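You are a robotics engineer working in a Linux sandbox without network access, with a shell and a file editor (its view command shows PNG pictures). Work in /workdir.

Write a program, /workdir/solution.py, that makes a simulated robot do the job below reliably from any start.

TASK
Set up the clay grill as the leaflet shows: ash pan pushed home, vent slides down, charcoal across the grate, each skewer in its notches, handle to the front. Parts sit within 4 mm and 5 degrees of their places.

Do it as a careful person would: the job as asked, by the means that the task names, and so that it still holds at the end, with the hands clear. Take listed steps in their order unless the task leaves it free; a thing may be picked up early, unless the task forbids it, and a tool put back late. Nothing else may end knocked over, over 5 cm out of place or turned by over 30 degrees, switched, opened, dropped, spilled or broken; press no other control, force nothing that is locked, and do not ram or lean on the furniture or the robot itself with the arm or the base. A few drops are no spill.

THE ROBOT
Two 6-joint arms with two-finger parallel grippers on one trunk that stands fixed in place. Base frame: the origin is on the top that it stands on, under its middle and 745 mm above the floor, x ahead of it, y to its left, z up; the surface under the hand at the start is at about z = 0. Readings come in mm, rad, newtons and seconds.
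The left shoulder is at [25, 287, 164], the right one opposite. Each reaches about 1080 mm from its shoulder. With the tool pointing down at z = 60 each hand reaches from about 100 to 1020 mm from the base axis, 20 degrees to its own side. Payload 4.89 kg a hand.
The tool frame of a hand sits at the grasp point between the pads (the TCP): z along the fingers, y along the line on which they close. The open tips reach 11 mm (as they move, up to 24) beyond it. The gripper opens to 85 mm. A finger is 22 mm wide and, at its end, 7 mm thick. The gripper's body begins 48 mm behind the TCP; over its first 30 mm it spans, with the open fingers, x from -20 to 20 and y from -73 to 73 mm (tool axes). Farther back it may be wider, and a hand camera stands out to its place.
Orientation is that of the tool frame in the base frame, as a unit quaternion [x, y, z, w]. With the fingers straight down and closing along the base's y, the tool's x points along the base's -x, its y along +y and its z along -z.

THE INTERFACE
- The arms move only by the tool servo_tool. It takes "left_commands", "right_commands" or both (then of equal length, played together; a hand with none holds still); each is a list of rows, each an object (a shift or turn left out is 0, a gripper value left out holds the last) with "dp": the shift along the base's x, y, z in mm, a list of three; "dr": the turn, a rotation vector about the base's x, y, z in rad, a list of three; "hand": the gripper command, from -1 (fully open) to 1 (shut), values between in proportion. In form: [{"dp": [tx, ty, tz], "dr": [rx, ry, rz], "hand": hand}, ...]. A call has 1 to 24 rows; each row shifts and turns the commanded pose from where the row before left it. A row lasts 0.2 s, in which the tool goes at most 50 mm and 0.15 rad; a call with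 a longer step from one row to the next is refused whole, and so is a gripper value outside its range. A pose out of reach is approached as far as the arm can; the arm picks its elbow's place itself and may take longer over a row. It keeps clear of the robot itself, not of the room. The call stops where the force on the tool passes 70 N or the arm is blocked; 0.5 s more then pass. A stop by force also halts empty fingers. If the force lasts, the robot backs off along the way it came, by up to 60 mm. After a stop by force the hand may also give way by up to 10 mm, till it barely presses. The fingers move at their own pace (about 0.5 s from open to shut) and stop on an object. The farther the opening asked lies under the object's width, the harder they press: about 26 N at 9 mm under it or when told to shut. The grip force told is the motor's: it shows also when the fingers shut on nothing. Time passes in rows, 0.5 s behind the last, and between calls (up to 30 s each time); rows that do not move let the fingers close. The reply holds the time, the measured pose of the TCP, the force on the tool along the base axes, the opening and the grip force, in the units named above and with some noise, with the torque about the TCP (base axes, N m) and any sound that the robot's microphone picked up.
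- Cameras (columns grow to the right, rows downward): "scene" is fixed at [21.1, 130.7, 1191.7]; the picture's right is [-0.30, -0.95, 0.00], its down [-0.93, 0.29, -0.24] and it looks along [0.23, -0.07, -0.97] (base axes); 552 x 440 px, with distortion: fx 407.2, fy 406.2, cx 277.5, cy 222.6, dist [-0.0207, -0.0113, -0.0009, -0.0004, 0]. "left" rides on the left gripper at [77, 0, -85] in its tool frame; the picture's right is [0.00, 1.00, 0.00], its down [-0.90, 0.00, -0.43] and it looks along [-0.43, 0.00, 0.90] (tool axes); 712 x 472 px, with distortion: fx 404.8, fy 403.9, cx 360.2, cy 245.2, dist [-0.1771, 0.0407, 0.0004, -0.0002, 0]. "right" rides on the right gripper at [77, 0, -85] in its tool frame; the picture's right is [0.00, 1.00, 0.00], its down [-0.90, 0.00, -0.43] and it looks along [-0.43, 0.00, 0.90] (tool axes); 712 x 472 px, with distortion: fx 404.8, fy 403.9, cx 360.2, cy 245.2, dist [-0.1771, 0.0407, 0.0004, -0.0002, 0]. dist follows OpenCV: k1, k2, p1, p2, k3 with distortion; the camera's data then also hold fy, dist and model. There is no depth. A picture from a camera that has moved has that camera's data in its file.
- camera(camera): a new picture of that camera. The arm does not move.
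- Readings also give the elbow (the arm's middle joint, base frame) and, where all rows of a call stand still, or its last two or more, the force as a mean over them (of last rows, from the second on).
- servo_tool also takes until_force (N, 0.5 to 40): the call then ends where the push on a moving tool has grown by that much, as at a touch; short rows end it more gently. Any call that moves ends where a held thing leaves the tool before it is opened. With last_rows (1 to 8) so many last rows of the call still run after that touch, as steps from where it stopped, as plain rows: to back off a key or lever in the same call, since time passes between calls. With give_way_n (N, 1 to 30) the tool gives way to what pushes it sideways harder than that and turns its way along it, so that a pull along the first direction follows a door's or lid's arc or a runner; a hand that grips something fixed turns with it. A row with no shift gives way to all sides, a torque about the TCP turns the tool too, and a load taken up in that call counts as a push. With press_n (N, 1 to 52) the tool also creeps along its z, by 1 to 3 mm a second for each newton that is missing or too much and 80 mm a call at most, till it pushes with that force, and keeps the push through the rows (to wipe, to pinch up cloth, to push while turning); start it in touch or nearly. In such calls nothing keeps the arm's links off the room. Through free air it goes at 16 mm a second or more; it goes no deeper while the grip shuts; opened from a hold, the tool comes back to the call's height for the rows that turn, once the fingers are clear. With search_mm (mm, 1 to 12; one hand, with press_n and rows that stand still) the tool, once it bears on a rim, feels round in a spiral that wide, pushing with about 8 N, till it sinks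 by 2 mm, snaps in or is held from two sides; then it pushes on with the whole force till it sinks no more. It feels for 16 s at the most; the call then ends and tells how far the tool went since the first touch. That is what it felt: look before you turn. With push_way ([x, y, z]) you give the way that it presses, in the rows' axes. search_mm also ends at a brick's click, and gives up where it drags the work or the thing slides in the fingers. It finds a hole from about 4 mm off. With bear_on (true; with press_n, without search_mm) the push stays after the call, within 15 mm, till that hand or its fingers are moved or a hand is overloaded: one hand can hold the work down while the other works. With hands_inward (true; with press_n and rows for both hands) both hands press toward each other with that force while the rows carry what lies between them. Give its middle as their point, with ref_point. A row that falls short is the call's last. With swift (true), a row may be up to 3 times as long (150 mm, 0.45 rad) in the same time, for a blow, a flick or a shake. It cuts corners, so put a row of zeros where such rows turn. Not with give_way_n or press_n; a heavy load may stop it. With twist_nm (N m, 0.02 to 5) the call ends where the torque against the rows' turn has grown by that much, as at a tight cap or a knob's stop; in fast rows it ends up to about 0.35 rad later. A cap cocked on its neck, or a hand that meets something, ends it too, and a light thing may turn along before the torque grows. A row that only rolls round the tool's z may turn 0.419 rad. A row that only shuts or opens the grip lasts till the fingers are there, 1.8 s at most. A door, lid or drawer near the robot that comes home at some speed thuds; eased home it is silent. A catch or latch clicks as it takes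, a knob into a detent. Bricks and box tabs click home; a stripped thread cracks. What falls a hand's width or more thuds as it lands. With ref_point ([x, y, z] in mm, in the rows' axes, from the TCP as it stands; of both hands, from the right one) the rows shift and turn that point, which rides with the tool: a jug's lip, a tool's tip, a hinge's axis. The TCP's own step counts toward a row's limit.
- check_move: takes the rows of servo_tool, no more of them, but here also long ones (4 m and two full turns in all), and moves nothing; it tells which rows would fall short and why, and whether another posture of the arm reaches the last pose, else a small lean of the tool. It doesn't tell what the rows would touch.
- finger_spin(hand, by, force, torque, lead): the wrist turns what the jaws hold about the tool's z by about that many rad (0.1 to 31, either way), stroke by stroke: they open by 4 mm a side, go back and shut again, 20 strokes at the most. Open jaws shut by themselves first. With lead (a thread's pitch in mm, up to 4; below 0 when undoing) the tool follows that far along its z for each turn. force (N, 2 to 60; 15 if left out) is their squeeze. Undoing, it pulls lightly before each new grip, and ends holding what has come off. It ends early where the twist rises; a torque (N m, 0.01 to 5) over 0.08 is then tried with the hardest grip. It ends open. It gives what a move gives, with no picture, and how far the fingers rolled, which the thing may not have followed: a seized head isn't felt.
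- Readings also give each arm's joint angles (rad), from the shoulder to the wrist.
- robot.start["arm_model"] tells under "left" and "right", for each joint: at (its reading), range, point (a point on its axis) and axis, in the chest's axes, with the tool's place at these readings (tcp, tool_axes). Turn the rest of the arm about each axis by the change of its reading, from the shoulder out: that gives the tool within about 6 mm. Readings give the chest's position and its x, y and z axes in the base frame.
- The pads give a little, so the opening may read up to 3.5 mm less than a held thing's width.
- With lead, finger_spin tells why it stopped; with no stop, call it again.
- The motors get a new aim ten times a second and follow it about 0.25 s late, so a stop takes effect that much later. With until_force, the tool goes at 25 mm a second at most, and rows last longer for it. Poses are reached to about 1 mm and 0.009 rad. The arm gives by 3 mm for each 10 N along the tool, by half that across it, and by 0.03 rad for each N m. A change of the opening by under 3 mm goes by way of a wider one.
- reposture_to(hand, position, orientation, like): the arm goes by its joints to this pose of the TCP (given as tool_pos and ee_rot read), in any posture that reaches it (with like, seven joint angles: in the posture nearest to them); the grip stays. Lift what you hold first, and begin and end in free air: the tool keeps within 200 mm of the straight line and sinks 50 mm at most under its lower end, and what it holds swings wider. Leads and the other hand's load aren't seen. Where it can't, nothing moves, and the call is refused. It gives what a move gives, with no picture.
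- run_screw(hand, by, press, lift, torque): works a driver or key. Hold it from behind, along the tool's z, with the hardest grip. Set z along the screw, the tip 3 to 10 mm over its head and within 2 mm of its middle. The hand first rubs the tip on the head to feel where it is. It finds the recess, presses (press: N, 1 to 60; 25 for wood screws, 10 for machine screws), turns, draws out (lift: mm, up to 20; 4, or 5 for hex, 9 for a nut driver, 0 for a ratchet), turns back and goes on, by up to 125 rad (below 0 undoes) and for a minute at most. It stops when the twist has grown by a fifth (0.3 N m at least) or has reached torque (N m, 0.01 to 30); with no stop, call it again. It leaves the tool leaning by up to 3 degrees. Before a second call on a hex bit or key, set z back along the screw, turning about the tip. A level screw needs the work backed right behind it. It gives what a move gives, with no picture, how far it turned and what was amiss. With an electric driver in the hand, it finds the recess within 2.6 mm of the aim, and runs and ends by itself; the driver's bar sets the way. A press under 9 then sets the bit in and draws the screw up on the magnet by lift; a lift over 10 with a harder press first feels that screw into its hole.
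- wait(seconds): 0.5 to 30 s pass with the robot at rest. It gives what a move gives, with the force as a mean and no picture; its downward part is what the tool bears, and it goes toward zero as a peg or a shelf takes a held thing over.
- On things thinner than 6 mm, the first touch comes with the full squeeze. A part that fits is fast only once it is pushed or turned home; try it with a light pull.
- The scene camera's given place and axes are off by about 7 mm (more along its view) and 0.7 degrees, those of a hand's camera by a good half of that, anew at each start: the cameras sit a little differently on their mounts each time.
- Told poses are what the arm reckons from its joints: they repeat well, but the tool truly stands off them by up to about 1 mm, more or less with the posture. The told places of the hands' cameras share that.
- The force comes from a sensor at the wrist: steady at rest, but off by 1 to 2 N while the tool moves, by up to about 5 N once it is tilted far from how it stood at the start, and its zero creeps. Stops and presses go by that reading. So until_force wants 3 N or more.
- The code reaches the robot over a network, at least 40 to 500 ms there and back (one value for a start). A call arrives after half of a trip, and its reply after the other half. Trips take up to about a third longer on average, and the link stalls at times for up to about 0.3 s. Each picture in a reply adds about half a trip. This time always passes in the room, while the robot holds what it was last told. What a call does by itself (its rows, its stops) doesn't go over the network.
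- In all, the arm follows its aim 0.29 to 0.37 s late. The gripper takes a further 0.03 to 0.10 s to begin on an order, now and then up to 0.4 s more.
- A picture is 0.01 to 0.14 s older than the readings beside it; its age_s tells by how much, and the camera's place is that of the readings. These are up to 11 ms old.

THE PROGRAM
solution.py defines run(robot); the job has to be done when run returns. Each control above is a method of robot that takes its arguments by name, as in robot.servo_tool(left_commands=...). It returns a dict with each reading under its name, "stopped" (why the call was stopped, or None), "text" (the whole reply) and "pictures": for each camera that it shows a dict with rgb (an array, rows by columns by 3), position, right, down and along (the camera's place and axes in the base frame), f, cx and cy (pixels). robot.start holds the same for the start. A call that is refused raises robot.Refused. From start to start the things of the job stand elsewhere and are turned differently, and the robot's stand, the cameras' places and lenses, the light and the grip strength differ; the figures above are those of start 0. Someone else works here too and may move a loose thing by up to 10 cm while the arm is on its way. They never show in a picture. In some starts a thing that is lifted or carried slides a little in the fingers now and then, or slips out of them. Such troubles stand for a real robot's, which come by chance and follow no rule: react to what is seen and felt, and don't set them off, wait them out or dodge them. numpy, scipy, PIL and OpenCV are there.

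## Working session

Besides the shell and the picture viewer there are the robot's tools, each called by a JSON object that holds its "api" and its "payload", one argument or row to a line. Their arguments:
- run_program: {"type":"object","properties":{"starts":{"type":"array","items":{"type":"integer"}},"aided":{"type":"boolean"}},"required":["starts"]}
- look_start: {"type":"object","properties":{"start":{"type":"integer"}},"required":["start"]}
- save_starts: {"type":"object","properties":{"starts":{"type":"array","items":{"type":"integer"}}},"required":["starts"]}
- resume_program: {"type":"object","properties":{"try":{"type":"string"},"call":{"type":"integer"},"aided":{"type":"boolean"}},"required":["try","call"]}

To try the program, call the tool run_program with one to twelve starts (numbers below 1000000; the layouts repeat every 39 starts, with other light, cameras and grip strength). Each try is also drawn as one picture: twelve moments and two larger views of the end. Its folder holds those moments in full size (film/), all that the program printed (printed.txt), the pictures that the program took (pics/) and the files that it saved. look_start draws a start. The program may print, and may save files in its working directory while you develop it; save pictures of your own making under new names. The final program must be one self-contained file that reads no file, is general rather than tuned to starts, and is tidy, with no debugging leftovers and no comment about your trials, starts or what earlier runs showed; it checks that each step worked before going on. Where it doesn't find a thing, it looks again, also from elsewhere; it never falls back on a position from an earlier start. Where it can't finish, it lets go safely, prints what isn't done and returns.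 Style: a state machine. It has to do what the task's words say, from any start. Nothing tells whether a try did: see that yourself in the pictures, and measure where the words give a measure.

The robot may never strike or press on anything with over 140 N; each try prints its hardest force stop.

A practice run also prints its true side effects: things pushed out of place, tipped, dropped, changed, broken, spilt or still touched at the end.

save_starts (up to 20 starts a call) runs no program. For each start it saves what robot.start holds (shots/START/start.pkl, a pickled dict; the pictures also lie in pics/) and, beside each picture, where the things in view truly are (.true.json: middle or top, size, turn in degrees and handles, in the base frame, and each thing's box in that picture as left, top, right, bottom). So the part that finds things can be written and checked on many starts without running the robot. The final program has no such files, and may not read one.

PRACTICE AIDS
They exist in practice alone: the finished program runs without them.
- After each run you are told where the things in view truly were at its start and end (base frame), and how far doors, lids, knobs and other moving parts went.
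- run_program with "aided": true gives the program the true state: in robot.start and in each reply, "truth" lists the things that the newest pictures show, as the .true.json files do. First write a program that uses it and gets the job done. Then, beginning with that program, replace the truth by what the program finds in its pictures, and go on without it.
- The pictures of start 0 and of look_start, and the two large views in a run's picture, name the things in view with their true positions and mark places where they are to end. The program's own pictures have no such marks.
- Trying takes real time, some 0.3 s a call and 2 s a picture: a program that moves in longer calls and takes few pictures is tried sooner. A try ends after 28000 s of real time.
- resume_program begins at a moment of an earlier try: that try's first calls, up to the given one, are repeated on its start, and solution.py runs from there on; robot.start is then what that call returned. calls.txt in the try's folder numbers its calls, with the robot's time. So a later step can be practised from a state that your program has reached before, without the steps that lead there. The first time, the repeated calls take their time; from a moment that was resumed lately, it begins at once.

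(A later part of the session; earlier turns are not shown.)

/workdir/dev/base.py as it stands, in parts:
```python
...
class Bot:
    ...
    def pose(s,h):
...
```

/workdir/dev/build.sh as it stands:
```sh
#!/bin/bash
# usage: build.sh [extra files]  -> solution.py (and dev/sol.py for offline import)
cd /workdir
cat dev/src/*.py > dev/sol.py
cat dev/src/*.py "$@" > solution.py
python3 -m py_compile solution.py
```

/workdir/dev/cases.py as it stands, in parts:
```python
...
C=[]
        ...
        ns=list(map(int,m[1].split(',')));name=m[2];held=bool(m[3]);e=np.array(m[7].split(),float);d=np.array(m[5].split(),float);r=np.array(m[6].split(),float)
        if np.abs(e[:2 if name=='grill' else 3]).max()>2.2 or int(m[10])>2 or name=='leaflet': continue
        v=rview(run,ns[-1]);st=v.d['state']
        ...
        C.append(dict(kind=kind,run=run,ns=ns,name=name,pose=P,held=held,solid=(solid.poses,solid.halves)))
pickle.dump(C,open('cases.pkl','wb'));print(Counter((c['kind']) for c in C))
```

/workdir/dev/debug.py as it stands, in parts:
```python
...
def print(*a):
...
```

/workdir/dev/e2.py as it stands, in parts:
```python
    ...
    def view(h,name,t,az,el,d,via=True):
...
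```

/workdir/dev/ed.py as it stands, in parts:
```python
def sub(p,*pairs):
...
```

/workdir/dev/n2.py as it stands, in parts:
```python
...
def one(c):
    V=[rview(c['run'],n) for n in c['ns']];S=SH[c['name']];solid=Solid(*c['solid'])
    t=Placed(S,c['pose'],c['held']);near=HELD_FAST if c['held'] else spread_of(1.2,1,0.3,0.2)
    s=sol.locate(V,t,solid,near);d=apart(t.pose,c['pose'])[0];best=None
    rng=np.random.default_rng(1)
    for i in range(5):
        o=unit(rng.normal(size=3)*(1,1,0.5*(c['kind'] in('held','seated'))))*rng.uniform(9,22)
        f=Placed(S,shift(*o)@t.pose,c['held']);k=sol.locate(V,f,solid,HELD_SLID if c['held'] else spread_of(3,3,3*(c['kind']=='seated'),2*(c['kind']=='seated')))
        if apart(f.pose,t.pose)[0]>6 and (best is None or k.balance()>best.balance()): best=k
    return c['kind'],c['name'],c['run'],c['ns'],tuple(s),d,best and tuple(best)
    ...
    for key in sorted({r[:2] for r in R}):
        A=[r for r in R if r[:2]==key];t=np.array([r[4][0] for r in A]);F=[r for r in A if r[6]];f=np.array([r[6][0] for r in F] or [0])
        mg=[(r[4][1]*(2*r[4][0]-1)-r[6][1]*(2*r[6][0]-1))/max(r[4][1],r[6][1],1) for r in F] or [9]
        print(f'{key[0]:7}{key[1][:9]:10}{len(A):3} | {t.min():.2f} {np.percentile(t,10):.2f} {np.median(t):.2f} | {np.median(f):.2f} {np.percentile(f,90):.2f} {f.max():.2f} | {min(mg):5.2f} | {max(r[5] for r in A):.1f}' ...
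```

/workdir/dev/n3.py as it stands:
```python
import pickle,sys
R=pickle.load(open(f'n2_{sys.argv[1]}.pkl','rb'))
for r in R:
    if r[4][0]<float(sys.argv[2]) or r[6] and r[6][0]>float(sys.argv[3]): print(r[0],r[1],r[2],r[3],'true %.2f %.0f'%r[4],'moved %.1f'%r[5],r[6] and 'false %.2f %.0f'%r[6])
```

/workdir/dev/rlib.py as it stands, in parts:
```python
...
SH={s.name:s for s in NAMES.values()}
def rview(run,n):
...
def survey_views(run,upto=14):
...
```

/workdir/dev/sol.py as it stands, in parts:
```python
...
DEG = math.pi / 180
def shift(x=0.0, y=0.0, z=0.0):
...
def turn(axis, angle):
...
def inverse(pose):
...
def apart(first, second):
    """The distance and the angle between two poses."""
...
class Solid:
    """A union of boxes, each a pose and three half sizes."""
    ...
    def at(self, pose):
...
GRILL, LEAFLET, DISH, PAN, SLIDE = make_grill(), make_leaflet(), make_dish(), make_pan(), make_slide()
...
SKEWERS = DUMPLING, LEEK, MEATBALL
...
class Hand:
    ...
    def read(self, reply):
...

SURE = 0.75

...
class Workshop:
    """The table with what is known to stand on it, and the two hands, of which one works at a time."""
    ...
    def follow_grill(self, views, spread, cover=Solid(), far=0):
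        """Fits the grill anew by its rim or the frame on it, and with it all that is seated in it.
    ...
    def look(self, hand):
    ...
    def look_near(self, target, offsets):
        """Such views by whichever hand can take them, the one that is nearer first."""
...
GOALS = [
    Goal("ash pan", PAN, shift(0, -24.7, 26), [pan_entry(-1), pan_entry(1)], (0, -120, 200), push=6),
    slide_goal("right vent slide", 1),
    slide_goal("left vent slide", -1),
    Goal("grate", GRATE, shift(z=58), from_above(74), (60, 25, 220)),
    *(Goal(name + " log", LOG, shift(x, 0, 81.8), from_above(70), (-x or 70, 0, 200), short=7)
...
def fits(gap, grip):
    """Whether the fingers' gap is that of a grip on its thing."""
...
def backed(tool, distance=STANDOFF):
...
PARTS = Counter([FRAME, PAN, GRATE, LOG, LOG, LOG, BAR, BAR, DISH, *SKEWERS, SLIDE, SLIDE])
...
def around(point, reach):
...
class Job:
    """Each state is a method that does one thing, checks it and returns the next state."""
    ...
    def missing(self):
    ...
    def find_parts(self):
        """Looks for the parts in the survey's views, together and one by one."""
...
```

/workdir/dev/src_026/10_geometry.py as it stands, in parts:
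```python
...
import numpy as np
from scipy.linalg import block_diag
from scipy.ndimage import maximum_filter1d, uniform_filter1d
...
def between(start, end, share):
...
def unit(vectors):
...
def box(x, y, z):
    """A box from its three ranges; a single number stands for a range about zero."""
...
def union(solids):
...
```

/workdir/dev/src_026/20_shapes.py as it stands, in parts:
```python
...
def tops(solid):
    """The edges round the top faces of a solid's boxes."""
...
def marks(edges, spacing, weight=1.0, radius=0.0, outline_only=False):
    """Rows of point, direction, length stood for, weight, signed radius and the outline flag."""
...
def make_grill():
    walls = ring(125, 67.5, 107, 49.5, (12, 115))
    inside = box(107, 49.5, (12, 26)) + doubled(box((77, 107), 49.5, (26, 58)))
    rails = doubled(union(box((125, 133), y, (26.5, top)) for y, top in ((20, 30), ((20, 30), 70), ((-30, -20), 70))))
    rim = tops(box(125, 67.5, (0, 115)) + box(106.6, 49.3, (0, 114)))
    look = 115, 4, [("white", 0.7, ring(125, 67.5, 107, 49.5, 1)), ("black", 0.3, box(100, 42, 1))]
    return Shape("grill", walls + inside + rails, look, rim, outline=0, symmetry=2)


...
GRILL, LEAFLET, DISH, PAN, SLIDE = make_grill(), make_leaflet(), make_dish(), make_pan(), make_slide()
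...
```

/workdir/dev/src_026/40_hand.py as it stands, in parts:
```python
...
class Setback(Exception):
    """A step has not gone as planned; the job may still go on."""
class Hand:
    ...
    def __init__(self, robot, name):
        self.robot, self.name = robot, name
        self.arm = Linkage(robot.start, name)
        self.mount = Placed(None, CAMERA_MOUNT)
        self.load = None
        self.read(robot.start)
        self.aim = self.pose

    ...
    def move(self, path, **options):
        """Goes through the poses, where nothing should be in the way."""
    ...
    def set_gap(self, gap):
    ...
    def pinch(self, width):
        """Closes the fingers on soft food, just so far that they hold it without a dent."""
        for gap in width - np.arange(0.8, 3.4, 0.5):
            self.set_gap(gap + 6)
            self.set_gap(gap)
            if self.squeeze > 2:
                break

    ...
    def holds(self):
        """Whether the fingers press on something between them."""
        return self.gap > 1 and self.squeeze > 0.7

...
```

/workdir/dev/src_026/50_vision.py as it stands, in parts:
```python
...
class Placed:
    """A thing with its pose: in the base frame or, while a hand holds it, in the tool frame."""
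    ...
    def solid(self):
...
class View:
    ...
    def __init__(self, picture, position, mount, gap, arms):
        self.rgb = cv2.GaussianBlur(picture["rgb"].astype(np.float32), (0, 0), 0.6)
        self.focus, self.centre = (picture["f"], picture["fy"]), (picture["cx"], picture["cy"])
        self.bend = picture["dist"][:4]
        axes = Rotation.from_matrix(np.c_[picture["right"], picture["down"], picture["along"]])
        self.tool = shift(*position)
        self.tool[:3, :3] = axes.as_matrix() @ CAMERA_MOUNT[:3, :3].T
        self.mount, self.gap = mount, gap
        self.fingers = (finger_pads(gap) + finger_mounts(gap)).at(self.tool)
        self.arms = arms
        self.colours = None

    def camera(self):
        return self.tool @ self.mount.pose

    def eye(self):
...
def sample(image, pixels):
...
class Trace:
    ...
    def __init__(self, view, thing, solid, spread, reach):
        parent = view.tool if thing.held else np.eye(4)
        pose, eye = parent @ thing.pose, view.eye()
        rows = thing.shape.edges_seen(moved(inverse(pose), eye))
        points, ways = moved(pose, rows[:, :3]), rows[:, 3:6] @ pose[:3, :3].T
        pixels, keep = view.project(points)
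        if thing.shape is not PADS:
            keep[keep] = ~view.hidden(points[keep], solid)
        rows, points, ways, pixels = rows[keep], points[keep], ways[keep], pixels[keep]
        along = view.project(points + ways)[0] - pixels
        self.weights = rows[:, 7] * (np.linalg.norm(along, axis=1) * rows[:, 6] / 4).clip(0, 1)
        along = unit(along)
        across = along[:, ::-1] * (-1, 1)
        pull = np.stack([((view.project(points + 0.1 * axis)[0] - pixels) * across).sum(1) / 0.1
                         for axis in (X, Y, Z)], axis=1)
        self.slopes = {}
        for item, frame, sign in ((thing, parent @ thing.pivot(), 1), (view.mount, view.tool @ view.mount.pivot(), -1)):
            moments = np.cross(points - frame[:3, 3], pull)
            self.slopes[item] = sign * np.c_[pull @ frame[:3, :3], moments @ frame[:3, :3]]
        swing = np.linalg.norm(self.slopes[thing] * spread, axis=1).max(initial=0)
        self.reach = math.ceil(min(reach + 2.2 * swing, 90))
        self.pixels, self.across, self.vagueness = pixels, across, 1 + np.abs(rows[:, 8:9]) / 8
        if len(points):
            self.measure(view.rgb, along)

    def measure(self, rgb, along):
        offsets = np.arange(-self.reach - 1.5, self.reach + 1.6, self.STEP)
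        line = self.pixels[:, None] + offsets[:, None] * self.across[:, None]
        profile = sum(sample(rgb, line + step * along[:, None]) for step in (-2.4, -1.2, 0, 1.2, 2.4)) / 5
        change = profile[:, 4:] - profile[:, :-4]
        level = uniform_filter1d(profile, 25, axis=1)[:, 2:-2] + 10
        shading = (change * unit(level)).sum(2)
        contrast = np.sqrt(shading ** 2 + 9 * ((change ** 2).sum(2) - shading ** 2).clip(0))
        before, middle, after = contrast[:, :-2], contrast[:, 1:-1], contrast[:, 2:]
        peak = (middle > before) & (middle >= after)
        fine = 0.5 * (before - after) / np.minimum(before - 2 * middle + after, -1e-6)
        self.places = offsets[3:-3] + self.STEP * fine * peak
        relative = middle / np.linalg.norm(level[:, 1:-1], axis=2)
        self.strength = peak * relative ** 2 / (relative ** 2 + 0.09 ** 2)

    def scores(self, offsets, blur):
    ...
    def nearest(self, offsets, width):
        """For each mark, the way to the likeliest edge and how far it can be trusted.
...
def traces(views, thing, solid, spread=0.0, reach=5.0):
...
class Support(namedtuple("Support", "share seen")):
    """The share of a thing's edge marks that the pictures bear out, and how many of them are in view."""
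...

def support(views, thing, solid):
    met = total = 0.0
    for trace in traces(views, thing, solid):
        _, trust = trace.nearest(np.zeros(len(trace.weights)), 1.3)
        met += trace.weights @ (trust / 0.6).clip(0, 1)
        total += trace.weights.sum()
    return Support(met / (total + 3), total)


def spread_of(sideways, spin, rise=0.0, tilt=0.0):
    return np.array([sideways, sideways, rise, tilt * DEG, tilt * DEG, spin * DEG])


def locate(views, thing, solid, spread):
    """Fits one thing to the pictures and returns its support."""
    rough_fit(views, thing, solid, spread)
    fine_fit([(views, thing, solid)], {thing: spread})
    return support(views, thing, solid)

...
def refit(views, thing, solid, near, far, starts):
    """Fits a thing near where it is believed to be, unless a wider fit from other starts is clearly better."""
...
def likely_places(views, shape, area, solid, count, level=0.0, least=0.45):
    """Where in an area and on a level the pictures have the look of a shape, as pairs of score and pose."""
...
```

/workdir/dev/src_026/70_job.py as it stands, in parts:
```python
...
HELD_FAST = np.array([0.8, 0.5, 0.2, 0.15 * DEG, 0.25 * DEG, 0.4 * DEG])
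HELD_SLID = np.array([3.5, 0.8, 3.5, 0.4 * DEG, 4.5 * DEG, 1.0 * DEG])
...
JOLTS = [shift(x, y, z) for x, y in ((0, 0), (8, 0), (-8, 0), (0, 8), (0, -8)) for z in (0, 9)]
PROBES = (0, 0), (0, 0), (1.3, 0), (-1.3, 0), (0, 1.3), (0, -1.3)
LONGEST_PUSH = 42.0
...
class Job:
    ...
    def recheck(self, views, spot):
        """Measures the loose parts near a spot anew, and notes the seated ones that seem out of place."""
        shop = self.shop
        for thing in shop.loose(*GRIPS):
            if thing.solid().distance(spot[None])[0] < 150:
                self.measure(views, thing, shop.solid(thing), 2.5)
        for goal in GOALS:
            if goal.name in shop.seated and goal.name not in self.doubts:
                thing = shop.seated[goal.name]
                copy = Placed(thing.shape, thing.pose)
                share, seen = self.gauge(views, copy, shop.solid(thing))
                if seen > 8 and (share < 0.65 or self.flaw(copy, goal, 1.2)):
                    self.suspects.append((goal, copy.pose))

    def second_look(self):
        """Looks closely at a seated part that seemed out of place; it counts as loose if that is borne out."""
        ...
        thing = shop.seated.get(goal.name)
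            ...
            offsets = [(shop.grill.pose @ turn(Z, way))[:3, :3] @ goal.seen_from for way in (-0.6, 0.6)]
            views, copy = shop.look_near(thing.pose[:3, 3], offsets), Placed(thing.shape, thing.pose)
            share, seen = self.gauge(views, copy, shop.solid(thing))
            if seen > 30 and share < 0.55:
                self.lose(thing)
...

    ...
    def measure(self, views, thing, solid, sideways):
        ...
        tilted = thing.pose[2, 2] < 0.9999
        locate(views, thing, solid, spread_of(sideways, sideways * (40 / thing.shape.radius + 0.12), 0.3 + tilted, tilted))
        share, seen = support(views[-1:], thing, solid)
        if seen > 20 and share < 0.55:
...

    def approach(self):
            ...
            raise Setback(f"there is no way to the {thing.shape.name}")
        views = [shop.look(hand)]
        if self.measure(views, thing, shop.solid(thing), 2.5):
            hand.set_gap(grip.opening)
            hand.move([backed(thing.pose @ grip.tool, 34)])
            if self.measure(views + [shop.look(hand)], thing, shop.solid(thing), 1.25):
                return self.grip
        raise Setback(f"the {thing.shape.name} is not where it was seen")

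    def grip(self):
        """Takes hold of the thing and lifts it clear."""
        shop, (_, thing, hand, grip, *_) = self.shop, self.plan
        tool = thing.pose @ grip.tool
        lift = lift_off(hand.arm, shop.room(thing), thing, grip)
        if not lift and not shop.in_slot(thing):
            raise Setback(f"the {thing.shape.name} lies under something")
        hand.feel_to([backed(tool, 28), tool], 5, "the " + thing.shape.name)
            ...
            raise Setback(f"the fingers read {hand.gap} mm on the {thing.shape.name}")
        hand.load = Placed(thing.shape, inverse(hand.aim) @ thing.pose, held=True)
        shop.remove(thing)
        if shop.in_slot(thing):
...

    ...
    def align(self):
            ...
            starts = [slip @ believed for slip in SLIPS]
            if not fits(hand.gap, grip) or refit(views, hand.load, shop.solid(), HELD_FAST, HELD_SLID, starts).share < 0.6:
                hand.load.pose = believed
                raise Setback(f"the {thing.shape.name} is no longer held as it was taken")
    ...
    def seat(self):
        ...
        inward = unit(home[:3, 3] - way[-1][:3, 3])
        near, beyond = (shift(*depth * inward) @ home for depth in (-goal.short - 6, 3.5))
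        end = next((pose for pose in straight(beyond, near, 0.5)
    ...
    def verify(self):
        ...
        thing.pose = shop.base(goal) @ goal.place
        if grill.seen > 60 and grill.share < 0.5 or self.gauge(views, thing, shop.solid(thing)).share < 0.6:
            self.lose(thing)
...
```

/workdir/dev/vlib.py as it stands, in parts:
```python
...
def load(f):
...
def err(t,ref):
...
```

View /workdir/dev/a.png

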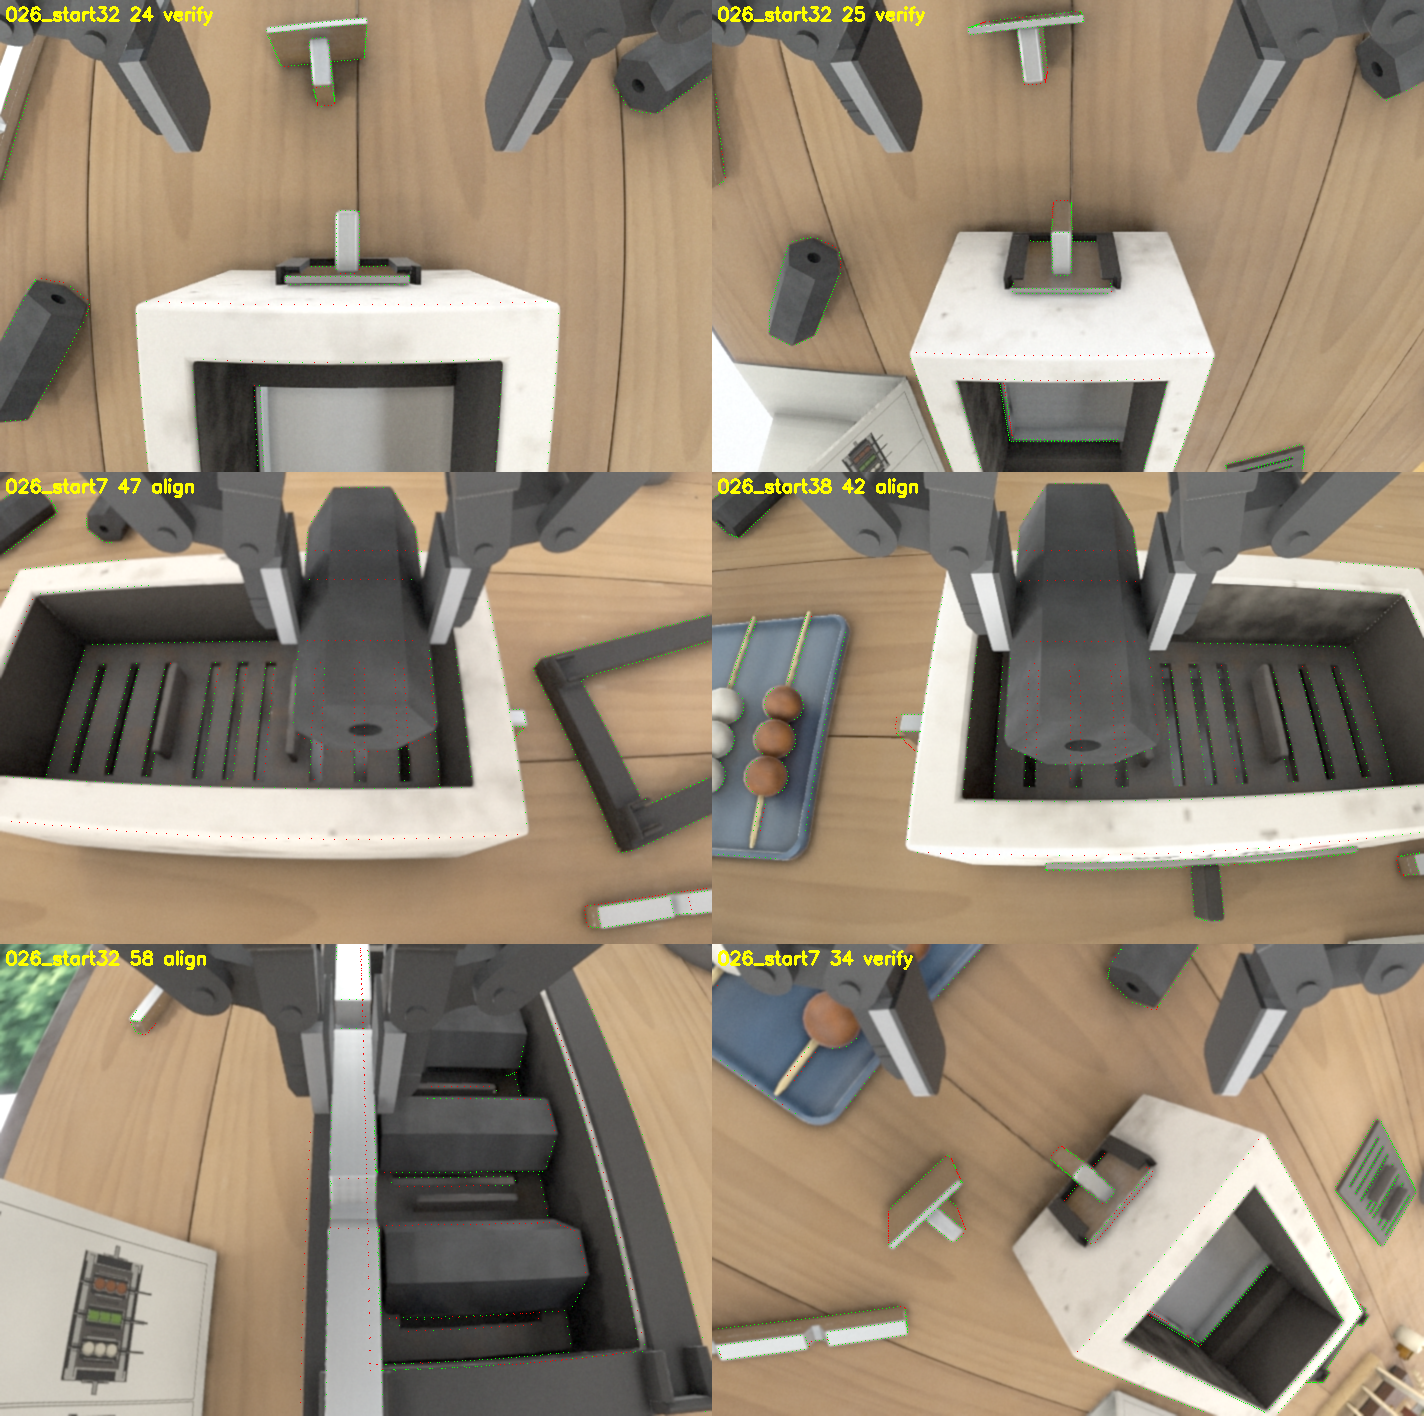

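```bash
cd /workdir/dev && python3 - <<'E'
from ed import *
sub('src/20_shapes.py',('''    rim = tops(box(125, 67.5, (0, 115)) + box(106.6, 49.3, (0, 114)))
''','''    rim = marks(tops(box(125, 67.5, (0, 115))), 4, outline_only=True)
'''),('''look, rim, outline=0, symmetry=2)''','''look, tops(box(106.6, 49.3, (0, 114))), outline=0,
                 extra=[rim], symmetry=2)'''))
sub('src/50_vision.py',
('''        self.colours = None

''','''        self.colours = None
        streaks = cv2.blur(self.rgb.sum(2), (1, 5))[::3]
        self.grain = 1.5 * float(np.percentile(np.abs(streaks[:, 2:] - streaks[:, :-2]), 30)) + 0.1

'''),
('self.measure(view.rgb, along)','self.measure(view, along)'),
('''    def measure(self, rgb, along):
''','''    def measure(self, view, along):
        """An edge counts as far as it stands out of the grain, and a mark as far as it lies in the light."""
'''),
('''sum(sample(rgb, line + step * along[:, None]) for step in (-2.4, -1.2, 0, 1.2, 2.4)) / 5''',
 '''sum(sample(view.rgb, line + step * along[:, None]) for step in np.linspace(-4.5, 4.5, 7)) / 7'''),
('''        relative = middle / np.linalg.norm(level[:, 1:-1], axis=2)
        self.strength = peak * relative ** 2 / (relative ** 2 + 0.09 ** 2)
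''','''        faint = np.hypot(0.08 * np.linalg.norm(level[:, 1:-1], axis=2), 2.5 * view.grain)
        self.strength = peak * middle ** 4 / (middle ** 4 + faint ** 4)
        light = profile[:, np.abs(offsets) < 4].mean(2).max(1)
        self.light = light ** 2 / (light ** 2 + (VIS * view.grain) ** 2)
'''))
between('src/50_vision.py','def support(views','def spread_of','''def support(views, thing, solid):
    """Marks that run one way can't show a shift along it, so the way that is least borne out counts most."""
    met, shown = np.zeros((2, 3, 3))
    for trace in traces(views, thing, solid):
        _, trust = trace.nearest(np.zeros(len(trace.weights)), 1.3)
        ways, trust = unit(trace.slopes[thing][:, :3]), (trust / 0.6).clip(0, 1)
        weights = trace.weights * trace.light
        met += ways.T * weights * trust @ ways
        shown += ways.T * weights @ ways
    share = met.trace() / (shown.trace() + 3)
    weakest = eigh(met + LAM * share * np.eye(3), shown + LAM * np.eye(3), eigvals_only=True)[0]
    return Support((1 - MIX) * share + MIX * weakest, shown.trace())


VIS, LAM, MIX = 10, 2, 1


''')
sub('src/10_geometry.py',('import block_diag','import block_diag, eigh'))
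s=open('cases.py').read()
s=s.replace("pickle.dump(C","""for c in [c for c in C if c['kind']=='seated']:
    v=rview(c['run'],c['ns'][-1]);k=len(v.d['seated'])+1
    if k>=len(GOALS): continue
    g=GOALS[k];solid=union(x.solid() for x in v.things if x.shape is not DISH)
    C.append(dict(kind='absent',run=c['run'],ns=c['ns'],name=g.shape.name,pose=v.things[0].pose@g.place,held=False,solid=(solid.poses,solid.halves)))
pickle.dump(C""").replace("or name=='leaflet': continue","or name=='leaflet' or float(m[4])<0.3: continue")
open('cases.py','w').write(s)
s=open('n2.py').read()
s=s.replace("for i in range(5):","for i in range(0 if c['kind']=='absent' else 5):").replace("A=[r for r in R if r[:2]==key];","A=[r for r in R if r[:2]==key and r[4][1]>20]\n        if not A: continue\n        ").replace("{np.median(t):.2f} |","{np.median(t):.2f} {t.max():.2f} |")
open('n2.py','w').write(s)
E
./build.sh; export OMP_NUM_THREADS=1 OPENBLAS_NUM_THREADS=1; python3 cases.py 026_start29 026_start7 026_start32 026_start38 026_start9 026_start23 019_start37 019_start19; python3 n2.py d; python3 n3.py d 0.65 0.8 | grep -v absent
```

```text
Counter({'crown': 203, 'loose': 112, 'held': 95, 'seated': 78, 'absent': 76})
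d kind name n | true share min p10 med | false share med p90 max | margin min | moved max
absent dumpling    7 | 0.15 0.16 0.21 0.27 | 0.00 0.00 0.00 |  9.00 | 3.2
absent grate       8 | 0.02 0.05 0.18 0.25 | 0.00 0.00 0.00 |  9.00 | 5.0
absent leek skew   1 | 0.25 0.25 0.25 0.25 | 0.00 0.00 0.00 |  9.00 | 3.5
absent log        24 | 0.05 0.07 0.36 0.59 | 0.00 0.00 0.00 |  9.00 | 4.5
absent notched b  14 | 0.05 0.09 0.17 0.27 | 0.00 0.00 0.00 |  9.00 | 2.9
absent rim frame   6 | 0.04 0.06 0.15 0.32 | 0.00 0.00 0.00 |  9.00 | 2.3
crown  grill      43 | 0.25 0.90 0.99 1.00 | 0.63 0.92 0.97 | -0.71 | 4.7
crown  rim frame  26 | 0.78 0.87 0.96 1.00 | 0.62 0.84 0.88 |  0.07 | 1.7
held   ash pan    11 | 0.85 0.94 0.96 0.99 | 0.04 0.10 0.16 |  1.46 | 0.1
held   dumpling    7 | 0.94 0.94 0.95 0.96 | 0.30 0.65 0.68 |  0.58 | 0.2
held   grate       8 | 0.76 0.76 0.80 0.93 | 0.35 0.40 0.42 |  0.73 | 0.5
held   leek skew   6 | 0.79 0.84 0.93 0.97 | 0.45 0.57 0.64 |  0.56 | 2.3
held   log        21 | 0.64 0.70 0.85 0.97 | 0.42 0.69 0.89 |  0.10 | 0.5
held   meatball    5 | 0.87 0.90 0.96 0.97 | 0.40 0.44 0.47 |  0.89 | 0.8
held   notched b  15 | 0.41 0.69 0.79 0.98 | 0.43 0.55 0.64 |  0.12 | 0.5
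held   rim frame   7 | 0.74 0.78 0.91 0.98 | 0.36 0.79 0.81 |  0.05 | 0.5
held   vent slid  15 | 0.85 0.86 0.94 0.97 | 0.34 0.58 0.60 |  0.62 | 0.5
loose  ash pan    13 | 0.85 0.86 0.95 0.99 | 0.16 0.56 0.78 |  0.38 | 0.4
loose  dumpling    7 | 0.97 0.97 0.97 0.97 | 0.33 0.49 0.68 |  0.64 | 1.0
loose  grate       9 | 0.90 0.93 0.97 1.00 | 0.49 0.51 0.52 |  0.80 | 0.2
loose  leek skew   8 | 0.95 0.97 0.97 0.98 | 0.17 0.62 0.77 |  0.49 | 0.7
loose  log        30 | 0.98 0.98 0.99 0.99 | 0.25 0.35 0.39 |  1.19 | 0.7
loose  meatball    8 | 0.97 0.97 0.97 0.97 | 0.64 0.72 0.78 |  0.37 | 0.7
loose  notched b  14 | 0.75 0.78 0.95 1.00 | 0.46 0.46 0.46 |  0.57 | 0.8
loose  rim frame   7 | 0.90 0.90 0.96 0.99 | 0.54 0.57 0.57 |  0.70 | 0.2
loose  vent slid  16 | 0.85 0.87 0.93 0.96 | 0.49 0.59 0.69 |  0.40 | 0.9
seated ash pan     9 | 0.65 0.66 0.71 0.92 | 0.63 0.71 0.72 |  0.05 | 1.2
seated dumpling    1 | 0.97 0.97 0.97 0.97 | 0.33 0.33 0.33 |  1.25 | 0.1
seated grate       8 | 0.83 0.85 0.89 0.95 | 0.58 0.65 0.67 |  0.49 | 0.6
seated log        22 | 0.67 0.85 0.93 0.98 | 0.18 0.36 0.47 |  0.61 | 0.8
seated meatball    1 | 0.89 0.89 0.89 0.89 | 0.54 0.54 0.54 |  0.69 | 0.3
seated notched b  14 | 0.74 0.87 0.92 0.97 | 0.36 0.53 0.97 |  0.67 | 1.7
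seated rim frame   7 | 0.93 0.94 0.97 0.99 | 0.67 0.79 0.84 |  0.37 | 1.7
seated vent slid  16 | 0.52 0.60 0.89 0.98 | 0.56 0.82 0.88 |  0.01 | 3.1
crown grill 026_start29 [32, 33] true 1.00 182 moved 0.4 false 0.97 134
seated vent slide 026_start29 [37, 38] true 0.98 72 moved 0.4 false 0.88 24
crown grill 026_start29 [41] true 0.99 59 moved 0.8 false 0.96 30
crown grill 026_start29 [84] true 0.25 233 moved 4.7 false 0.45 190
seated vent slide 026_start7 [33, 34] true 0.52 189 moved 0.4 false 0.52 183
held log 026_start7 [57] true 0.64 80 moved 0.1 false 0.29 87
seated notched bar 026_start7 [68, 69] true 0.91 497 moved 0.3 false 0.97 84
crown rim frame 026_start7 [73, 74] true 0.96 497 moved 0.9 false 0.83 408
crown grill 026_start32 [24, 25] true 1.00 180 moved 0.7 false 0.88 135
crown grill 026_start32 [33] true 0.99 138 moved 0.5 false 0.93 49
held rim frame 026_start32 [53] true 0.95 111 moved 0.1 false 0.81 147
held notched bar 026_start32 [58] true 0.41 95 moved 0.5 false 0.25 59
crown rim frame 026_start32 [79, 80] true 0.94 401 moved 0.9 false 0.86 337
seated vent slide 026_start38 [28, 29] true 0.96 97 moved 0.5 false 0.84 29
crown grill 026_start38 [52] true 1.00 209 moved 0.4 false 0.81 195
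seated rim frame 026_start38 [58, 59] true 0.97 661 moved 1.4 false 0.84 566
crown rim frame 026_start38 [67] true 0.95 103 moved 0.3 false 0.83 123
held log 026_start9 [42] true 0.97 132 moved 0.1 false 0.89 122
crown rim frame 026_start9 [60] true 0.99 135 moved 1.1 false 0.81 167
crown grill 026_start23 [31, 32] true 0.92 279 moved 0.4 false 0.83 238
crown grill 026_start23 [55] true 0.97 95 moved 0.8 false 0.96 73
crown rim frame 026_start23 [70] true 0.92 123 moved 0.4 false 0.84 62
seated vent slide 019_start37 [29, 30] true 0.55 101 moved 0.2 false 0.48 28
crown rim frame 019_start37 [68, 69] true 0.98 576 moved 0.9 false 0.88 492
crown grill 019_start19 [24] true 0.95 87 moved 1.5 false 0.88 63
crown grill 019_start19 [71] true 0.50 94 moved 0.9 false 0.96 72
crown rim frame 019_start19 [82] true 0.91 84 moved 1.2 false 0.81 93
```

```bash
cd /workdir/dev && sed -i 's/^VIS, LAM, MIX = 10, 2, 1/VIS, LAM, MIX = 10, 2, 0.7/' src/50_vision.py && ./build.sh && cat > n4.py <<'E'
from rlib import *
import multiprocessing as mp,re
def one(run):
    V=[v for v in survey_views(run,8)];T={}
    for v in V:
        for t in v.truth: T[(t.shape.name,*t.pose[:2,3].round(-1))]=t
    T=list(T.values());w=rview(run,16);big=[t for t in w.things if t.shape in(GRILL,LEAFLET)];solid=union(t.solid() for t in big)
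    out=[];area=np.clip(around(big[0].pose[:2,3],700),[[0],[big[0].pose[1,3]-640]],[[850],[big[0].pose[1,3]+600]])
    for shape,count in PARTS.items():
        cell=shape.look[1];spread=spread_of(1.3*cell,40*cell/shape.radius+0.5)
        for score,pose in likely_places(V,shape,area,solid,count+3):
            near=min([t for t in T if t.shape is shape],key=lambda t:math.dist(t.pose[:2,3],pose[:2,3]),default=None)
            z=near.pose[2,3] if near and math.dist(near.pose[:2,3],pose[:2,3])<60 else shape.height
            th=Placed(shape,pose@shift(z=z));s=locate(V,th,solid,spread)
            e=err(th,near) if near else np.full(6,99)
            out.append((run,shape.name,np.hypot(*e[:2])<4 and abs(e[5])<6,round(score,2),round(s.share,2),round(s.seen),e[[0,1,5]].round()))
    return out
if __name__=='__main__':
    runs=sys.argv[1:]
    with mp.Pool(2) as p: R=sum(p.map(one,runs),[])
    for name in sorted({r[1] for r in R}):
        t=sorted(r[4] for r in R if r[1]==name and r[2]);f=sorted(((r[4],r[3],r[0][4:],r[6].tolist()) for r in R if r[1]==name and not r[2]),reverse=True)
        print(f'{name:16} true {len(t)}',[float(x) for x in t[:5]],'false',len(f),[(float(a),b,d) for a,b,c,d in f[:3]])
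E
export OMP_NUM_THREADS=1 OPENBLAS_NUM_THREADS=1; time python3 n4.py 026_start29 026_start7 026_start32 026_start38 026_start9 026_start23 019_start37 019_start19 019_start0 019_start3 018_start2 018_start6 018_start35 017_start8 017_start21
```

```text
ash pan          true 13 [0.7, 0.71, 0.74, 0.77, 0.79] false 47 [(0.81, 0.96, [0.0, -5.0, -0.0]), (0.76, 0.94, [0.0, -5.0, 0.0]), (0.67, 0.84, [-22.0, 3.0, -180.0])]
dish             true 10 [0.65, 0.79, 0.85, 0.87, 0.87] false 35 [(0.99, 0.76, [99, 99, 99]), (0.98, 0.77, [99, 99, 99]), (0.91, 0.67, [99, 99, 99])]
dumpling skewer  true 12 [0.74, 0.86, 0.87, 0.93, 0.93] false 106 [(0.97, 0.93, [1.0, -4.0, 1.0]), (0.96, 0.86, [-5.0, -2.0, -0.0]), (0.96, 0.86, [-4.0, -2.0, -0.0])]
grate            true 14 [0.83, 0.87, 0.9, 0.91, 0.92] false 46 [(0.98, 0.82, [0.0, -6.0, -0.0]), (0.77, 0.55, [-7.0, 19.0, -0.0]), (0.76, 0.63, [-7.0, -26.0, -0.0])]
leek skewer      true 10 [0.78, 0.89, 0.9, 0.92, 0.93] false 80 [(0.99, 0.95, [-5.0, -2.0, -1.0]), (0.99, 0.94, [4.0, -2.0, 0.0]), (0.97, 0.97, [-4.0, -1.0, -0.0])]
log              true 37 [0.43, 0.47, 0.49, 0.53, 0.54] false 53 [(0.99, 0.97, [4.0, -2.0, -0.0]), (0.77, 0.96, [-5.0, -0.0, 0.0]), (0.71, 0.93, [4.0, -5.0, 0.0])]
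meatball skewer  true 12 [0.77, 0.87, 0.9, 0.93, 0.94] false 46 [(0.98, 0.65, [2.0, -4.0, 1.0]), (0.96, 0.71, [-4.0, -2.0, -0.0]), (0.95, 0.64, [-4.0, -2.0, -0.0])]
notched bar      true 24 [0.53, 0.61, 0.68, 0.69, 0.76] false 51 [(0.89, 0.95, [-2.0, -4.0, 0.0]), (0.88, 0.94, [3.0, -3.0, -0.0]), (0.81, 0.95, [1.0, -5.0, -0.0])]
rim frame        true 14 [0.86, 0.87, 0.9, 0.91, 0.91] false 46 [(0.87, 0.97, [1.0, -5.0, -0.0]), (0.39, 0.52, [-0.0, -32.0, 0.0]), (0.39, 0.51, [4.0, 32.0, -0.0])]
vent slide       true 24 [0.65, 0.69, 0.71, 0.72, 0.73] false 51 [(0.8, 0.8, [2.0, -4.0, 0.0]), (0.76, 0.84, [3.0, -2.0, 0.0]), (0.75, 0.87, [1.0, -5.0, 0.0])]
real	1m37.283s
user	3m0.380s
sys	0m0.841s
```

```bash
cd /workdir/dev && sed -i 's/survey_views(run,8)\]/survey_views(run,16)[:8]]/' n4.py && export OMP_NUM_THREADS=1 OPENBLAS_NUM_THREADS=1; time python3 n4.py 026_start29 026_start7 026_start32 026_start38 026_start9 026_start23 019_start37 019_start19 019_start0 019_start3 018_start2 018_start6 018_start35 017_start8 017_start21
```

```text
ash pan          true 15 [0.81, 0.83, 0.84, 0.87, 0.87] false 45 [(0.68, 0.84, [-25.0, 6.0, 180.0]), (0.67, 0.84, [30.0, 11.0, -180.0]), (0.67, 0.84, [-24.0, 2.0, -180.0])]
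dish             true 12 [0.91, 0.93, 0.93, 0.96, 0.98] false 34 [(0.99, 0.77, [99, 99, 99]), (0.99, 0.67, [99, 99, 99]), (0.98, 0.76, [99, 99, 99])]
dumpling skewer  true 15 [0.89, 0.93, 0.97, 0.98, 0.98] false 101 [(0.88, 0.93, [-0.0, -1.0, -180.0]), (0.87, 0.92, [-0.0, -1.0, 180.0]), (0.86, 0.91, [-1.0, -0.0, -180.0])]
grate            true 15 [0.75, 0.93, 0.96, 0.98, 0.98] false 45 [(0.78, 0.55, [-7.0, 20.0, -1.0]), (0.77, 0.6, [-13.0, 19.0, 0.0]), (0.76, 0.62, [-8.0, -23.0, -0.0])]
leek skewer      true 15 [0.9, 0.92, 0.93, 0.94, 0.95] false 75 [(0.9, 0.97, [-0.0, -1.0, -180.0]), (0.86, 0.99, [2.0, 0.0, -180.0]), (0.86, 0.96, [-0.0, -1.0, -180.0])]
log              true 45 [0.55, 0.67, 0.79, 0.86, 0.86] false 45 [(0.52, 0.66, [21.0, 1.0, 1.0]), (0.43, 0.58, [165.0, 561.0, 21.0]), (0.42, 0.65, [159.0, 687.0, 65.0])]
meatball skewer  true 15 [0.86, 0.92, 0.98, 0.99, 0.99] false 45 [(0.84, 0.86, [-0.0, -0.0, 180.0]), (0.84, 0.82, [0.0, -1.0, 180.0]), (0.84, 0.76, [0.0, -1.0, -180.0])]
notched bar      true 30 [0.59, 0.67, 0.76, 0.79, 0.8] false 45 [(0.39, 0.85, [-2.0, 14.0, -0.0]), (0.32, 0.82, [-7.0, 24.0, -0.0]), (0.3, 0.84, [-2.0, -26.0, -0.0])]
rim frame        true 15 [0.79, 0.9, 0.95, 0.95, 0.95] false 44 [(0.43, 0.52, [3.0, 32.0, -0.0]), (0.42, 0.52, [1.0, 29.0, 0.0]), (0.37, 0.52, [-0.0, -33.0, 0.0])]
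vent slide       true 30 [0.76, 0.78, 0.8, 0.8, 0.81] false 45 [(0.47, 0.67, [-153.0, 634.0, 93.0]), (0.44, 0.66, [-118.0, 548.0, -148.0]), (0.44, 0.65, [-97.0, 429.0, 74.0])]
real	1m34.964s
user	2m56.214s
sys	0m0.851s
```

```bash
cd /workdir/dev && sed -i 's/^SURE = 0.75/SURE = 0.7/' src/50_vision.py && ./build.sh && cat > n5.py <<'E'
from rlib import *
import multiprocessing as mp,sol
def one(run):
    V=survey_views(run,16)[:8];T={}
    for v in V:
        for t in v.truth: T[(t.shape.name,*t.pose[:2,3].round(-1))]=t
    T=list(T.values());w=rview(run,16)
    shop=Workshop.__new__(Workshop);shop.things=[t for t in w.things if t.shape in(GRILL,LEAFLET)];shop.grill,shop.leaflet=shop.things;shop.seated={}
    job=Job.__new__(Job);job.shop=shop;job.views=V;job.plan_sweep=lambda:0;job.find_parts()
    bad=[];flips=[]
    for th in shop.things[2:]:
        near=min([t for t in T if t.shape is th.shape],key=lambda t:math.dist(t.pose[:2,3],th.pose[:2,3]),default=None)
        if near and (np.hypot(*(e:=err(th,near))[:2])>3 or abs(e[5])>4): bad.append((th.shape.name,e[[0,1,5]].round()))
        if th.shape in SKEWERS:
            r=[]
            for sol.MIX in (0,0.7):
                s=[locate(V,Placed(th.shape,th.pose@turn(Z,a)),shop.solid(th),spread_of(1,1)).share for a in(0,math.pi)];r.append(f'{s[0]-s[1]:.2f}')
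            flips.append('/'.join(r))
    return run,[s.name for s in job.missing()],bad,flips
if __name__=='__main__':
    with mp.Pool(2) as p:
        for r in p.map(one,sys.argv[1:]): print(*r)
E
export OMP_NUM_THREADS=1 OPENBLAS_NUM_THREADS=1; time python3 n5.py 026_start29 026_start7 026_start32 026_start38 026_start9 026_start23 019_start37 019_start19 019_start0 019_start3 018_start2 018_start6 018_start35 017_start8 017_start21
python3 - <<'E'
from rlib import *
import sol
for c in pickle.load(open('cases.pkl','rb')):
    if 'skewer' in c['name'] and c['kind'] in('loose','held') and c['name'][0]=='m':
        V=[rview(c['run'],n) for n in c['ns']];r=[]
        for sol.MIX in (0,0.7):
            s=[locate(V,Placed(SH[c['name']],c['pose']@turn(Z,a),c['held']),Solid(*c['solid']),spread_of(1,1)).share for a in(0,math.pi)];r.append(f'{s[0]:.2f}-{s[1]:.2f}')
        print(c['kind'],c['run'],*r)
E
```

```text
026_start29 [] [] ['0.11/0.12', '0.05/0.03', '0.13/0.15']
026_start7 [] [] ['0.13/0.14', '0.12/0.08', '0.14/0.16']
026_start32 [] [] ['0.12/0.12', '0.12/0.15', '0.13/0.15']
026_start38 [] [('notched bar', array([-1., -3., -0.]))] ['0.13/0.15', '0.15/0.17', '0.14/0.17']
026_start9 [] [] ['0.13/0.15', '0.12/0.14', '0.13/0.15']
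026_start23 [] [] ['0.13/0.14', '0.20/0.24', '0.13/0.16']
019_start37 [] [] ['0.13/0.15', '0.13/0.11', '0.14/0.16']
019_start19 [] [] ['0.13/0.14', '0.17/0.15', '0.14/0.17']
019_start0 [] [] ['0.12/0.12', '0.15/0.15', '0.13/0.15']
019_start3 [] [] ['0.12/0.14', '0.15/0.16', '0.14/0.16']
018_start2 [] [('notched bar', array([2., 2., 0.]))] ['0.12/0.14', '0.10/0.10', '0.14/0.15']
018_start6 [] [] ['0.10/0.10', '0.13/0.13', '0.14/0.16']
018_start35 [] [] ['0.14/0.15', '0.15/0.12', '0.13/0.15']
017_start8 [] [] ['0.13/0.15', '0.12/0.13', '0.15/0.17']
017_start21 [] [('log', array([-3., -2.,  0.]))] ['0.12/0.13', '0.10/0.09', '0.12/0.11']
loose 026_start7 0.97-0.82 0.97-0.81
held 026_start7 0.94-0.81 0.95-0.80
loose 026_start32 0.97-0.82 0.97-0.81
held 026_start32 0.95-0.86 0.96-0.86
loose 026_start38 0.97-0.84 0.97-0.83
held 026_start38 0.95-0.88 0.96-0.89
loose 026_start9 0.97-0.82 0.97-0.81
held 026_start9 0.90-0.84 0.88-0.86
loose 026_start23 0.97-0.82 0.97-0.81
held 026_start23 0.96-0.83 0.97-0.82
loose 019_start37 0.97-0.96 0.96-0.96
loose 019_start19 0.97-0.95 0.97-0.95
loose 019_start19 0.96-0.95 0.95-0.96
real	2m14.627s
user	4m1.806s
sys	0m0.907s
```

```bash
cd /workdir/dev && python3 - <<'E'
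from ed import *
sub('src/50_vision.py',('(VIS * view.grain)','(10 * view.grain)'),
('''    weakest = eigh(met + LAM * share * np.eye(3), shown + LAM * np.eye(3), eigvals_only=True)[0]
    return Support((1 - MIX) * share + MIX * weakest, shown.trace())


VIS, LAM, MIX = 10, 2, 0.7
''','''    weakest = eigh(met + 2 * share * np.eye(3), shown + 2 * np.eye(3), eigvals_only=True)[0]
    return Support(0.3 * share + 0.7 * weakest, shown.trace())
'''))
sub('src/40_hand.py',('if self.squeeze > 2:','if self.squeeze > 2.4:'),('self.squeeze > 0.7','self.squeeze > 0.6'),
('''        self.load = None
        self.read''','''        self.load, self.held_gap = None, 0.0
        self.read'''))
sub('src/70_job.py',
('PROBES = ','MISTAKES = [turn(Z, math.pi), shift(20), shift(-20), shift(y=24), shift(y=-24)]\nPROBES = '),
('''        locate(views, thing, solid, spread_of(sideways, sideways * (40 / thing.shape.radius + 0.12), 0.3 + tilted, tilted))
''','''        near, far = (spread_of(way, way * (40 / thing.shape.radius + 0.12), 0.3 + tilted, tilted)
                     for way in (sideways, 4))
        refit(views, thing, solid, near, far, [thing.pose @ mistake for mistake in MISTAKES])
'''),
('''        views = [shop.look(hand)]
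        if self.measure(views, thing, shop.solid(thing), 2.5):
            hand.set_gap(grip.opening)
            hand.move([backed(thing.pose @ grip.tool, 34)])
            if self.measure(views + [shop.look(hand)], thing, shop.solid(thing), 1.25):
                return self.grip
        raise Setback(f"the {thing.shape.name} is not where it was seen")
''','''        views = [shop.look(hand)]
        self.confirm(views, 2.5)
        hand.set_gap(grip.opening)
        hand.move([backed(thing.pose @ grip.tool, 34)])
        self.confirm(views + [shop.look(hand)], 1.25)
        return self.grip

    def confirm(self, views, sideways):
        """Makes sure that the thing to be taken stands as the plan has it."""
        _, thing, _, grip, _, poses = self.plan
        seen = self.measure(views, thing, self.shop.solid(thing), sideways)
        distance, angle = apart(thing.pose @ grip.tool, poses[0])
        if not seen or distance > 10 or angle > 12 * DEG:
            raise Setback(f"the {thing.shape.name} is not where it was seen")
'''),
('''        hand.load = Placed(thing.shape, inverse(hand.aim) @ thing.pose, held=True)
''','''        hand.load, hand.held_gap = Placed(thing.shape, inverse(hand.aim) @ thing.pose, held=True), hand.gap
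'''),
('''            if not fits(hand.gap, grip) or refit(views, hand.load, shop.solid(), HELD_FAST, HELD_SLID, starts).share < 0.6:
''','''            share = refit(views, hand.load, shop.solid(), HELD_FAST, HELD_SLID, starts).share
            if share < 0.48 or abs(hand.gap - hand.held_gap) > 1.5:
'''),
('(-goal.short - 6, 3.5))','(-goal.short - 6, 3.5 if goal.name else 12))'),
('shop.solid(thing)).share < 0.6:','shop.solid(thing)).share < 0.5:'),
('(share < 0.65 or self.flaw','(share < 0.6 or self.flaw'),
('''            views, copy = shop.look_near(thing.pose[:3, 3], offsets), Placed(thing.shape, thing.pose)
''','''            views = shop.look_near(thing.pose[:3, 3], offsets)
            shop.follow_grill(views, 2)
            copy = Placed(thing.shape, thing.pose)
'''),
('if seen > 30 and share < 0.55:','if seen > 30 and share < 0.45:'),
)
E
./build.sh && cat > n6.py <<'E'
from rlib import *
run='026_start29';G=None
for n in range(69,99):
    v=rview(run,n);shop=Workshop.__new__(Workshop);w=rview(run,69)
    shop.things=[t for t in w.things if not t.held];shop.grill=shop.things[0];shop.seated={k:shop.things[i] for k,i in w.d['seated'].items()}
    if G is not None: 
        ch=G@inverse(shop.grill.pose)
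        for t in (shop.grill,*shop.seated.values()): t.pose=ch@t.pose
    held=[t for t in v.things if t.held];st=v.d['state']
    if st=='approach': continue
    f=shop.follow_grill([v],0.6 if held else 3,held[0].solid().at(v.tool) if held else Solid(),105*(st=='sight_grill'));G=shop.grill.pose
    print(n,st,np.array(f).round(2),G[:2,3].round(1),'was',v.things[0].pose[:2,3].round(1),[t.pose[:2,3] for t in v.truth if t.shape is GRILL])
E
OMP_NUM_THREADS=1 python3 n6.py
```

```text
69 align [  1.   211.73] [ 479.5 -286.6] was [ 479.8 -287. ] [array([ 480., -286.])]
70 align [  1.   207.91] [ 479.8 -286.5] was [ 479.5 -286.6] [array([ 480., -286.])]
71 align [  1.  213.8] [ 479.8 -286.4] was [ 479.9 -286.5] [array([ 480., -286.])]
72 align [  1.  221.2] [ 479.8 -286.4] was [ 479.8 -286.3] [array([ 480., -286.])]
73 sight_grill [  1.   313.35] [ 479.2 -287.2] was [ 479.8 -286.4] [array([ 480., -286.])]
76 align [  1.   205.85] [ 479.7 -286.3] was [ 479.2 -287.2] [array([ 480., -286.])]
77 align [  1.  213.6] [ 479.8 -286.3] was [ 479.7 -286.3] [array([ 480., -286.])]
78 align [  1.   215.45] [ 479.7 -286.3] was [ 479.8 -286.3] [array([ 480., -286.])]
79 align [  1.   218.52] [ 479.6 -286.5] was [ 479.7 -286.3] [array([ 480., -286.])]
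80 align [  0.6  241.18] [ 479.6 -286.5] was [ 479.6 -286.5] [array([ 480., -286.])]
81 align [  0.89 246.17] [ 479.7 -286.7] was [ 479.6 -286.2] [array([ 480., -286.])]
82 align [  0.41 238.97] [ 479.7 -286.7] was [ 479.7 -285.7] [array([ 480., -286.])]
83 align [  0.43 252.95] [ 479.7 -286.7] was [ 479.6 -284.6] [array([ 480., -286.])]
84 align [  0.42 236.29] [ 479.7 -286.7] was [ 479.6 -284.6] [array([ 480., -286.])]
85 align [  0.41 204.04] [ 479.7 -286.7] was [ 479.6 -284.6] [array([ 480., -286.])]
86 sight_grill [  0.48 309.09] [ 479.7 -286.7] was [ 479.6 -284.6] [array([ 480., -286.])]
88 sight_grill [  0.46 313.51] [ 479.7 -286.7] was [ 479.1 -281.9] [array([ 480., -286.])]
89 inspect [  0.99 159.99] [ 479.7 -288.9] was [ 479.6 -301.9] [array([ 480., -286.])]
90 inspect [  0.99 149.74] [ 479.  -291.1] was [ 479.6 -301.9] [array([ 480., -286.])]
91 inspect [  0.59 172.65] [ 479.  -291.1] was [ 479.6 -301.9] [array([ 480., -286.])]
92 inspect [  0.54 141.46] [ 479.  -291.1] was [ 479.6 -301.9] [array([ 480., -286.])]
93 second_look [  0.46 224.09] [ 479.  -291.1] was [ 479.6 -301.9] [array([ 480., -286.])]
94 second_look [  0.73 220.36] [ 479.5 -296.3] was [ 479.6 -301.9] [array([ 480., -286.])]
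95 second_look [  0.18 149.72] [ 479.5 -296.3] was [ 479.6 -301.9] [array([ 480., -286.])]
96 second_look [  0.2  153.05] [ 479.5 -296.3] was [ 479.6 -301.9] [array([ 480., -286.])]
97 second_look [  0.22 190.51] [ 479.5 -296.3] was [ 479.6 -301.9] [array([ 480., -286.])]
98 second_look [  0.22 188.87] [ 479.5 -296.3] was [ 479.6 -301.9] [array([ 480., -286.])]
```

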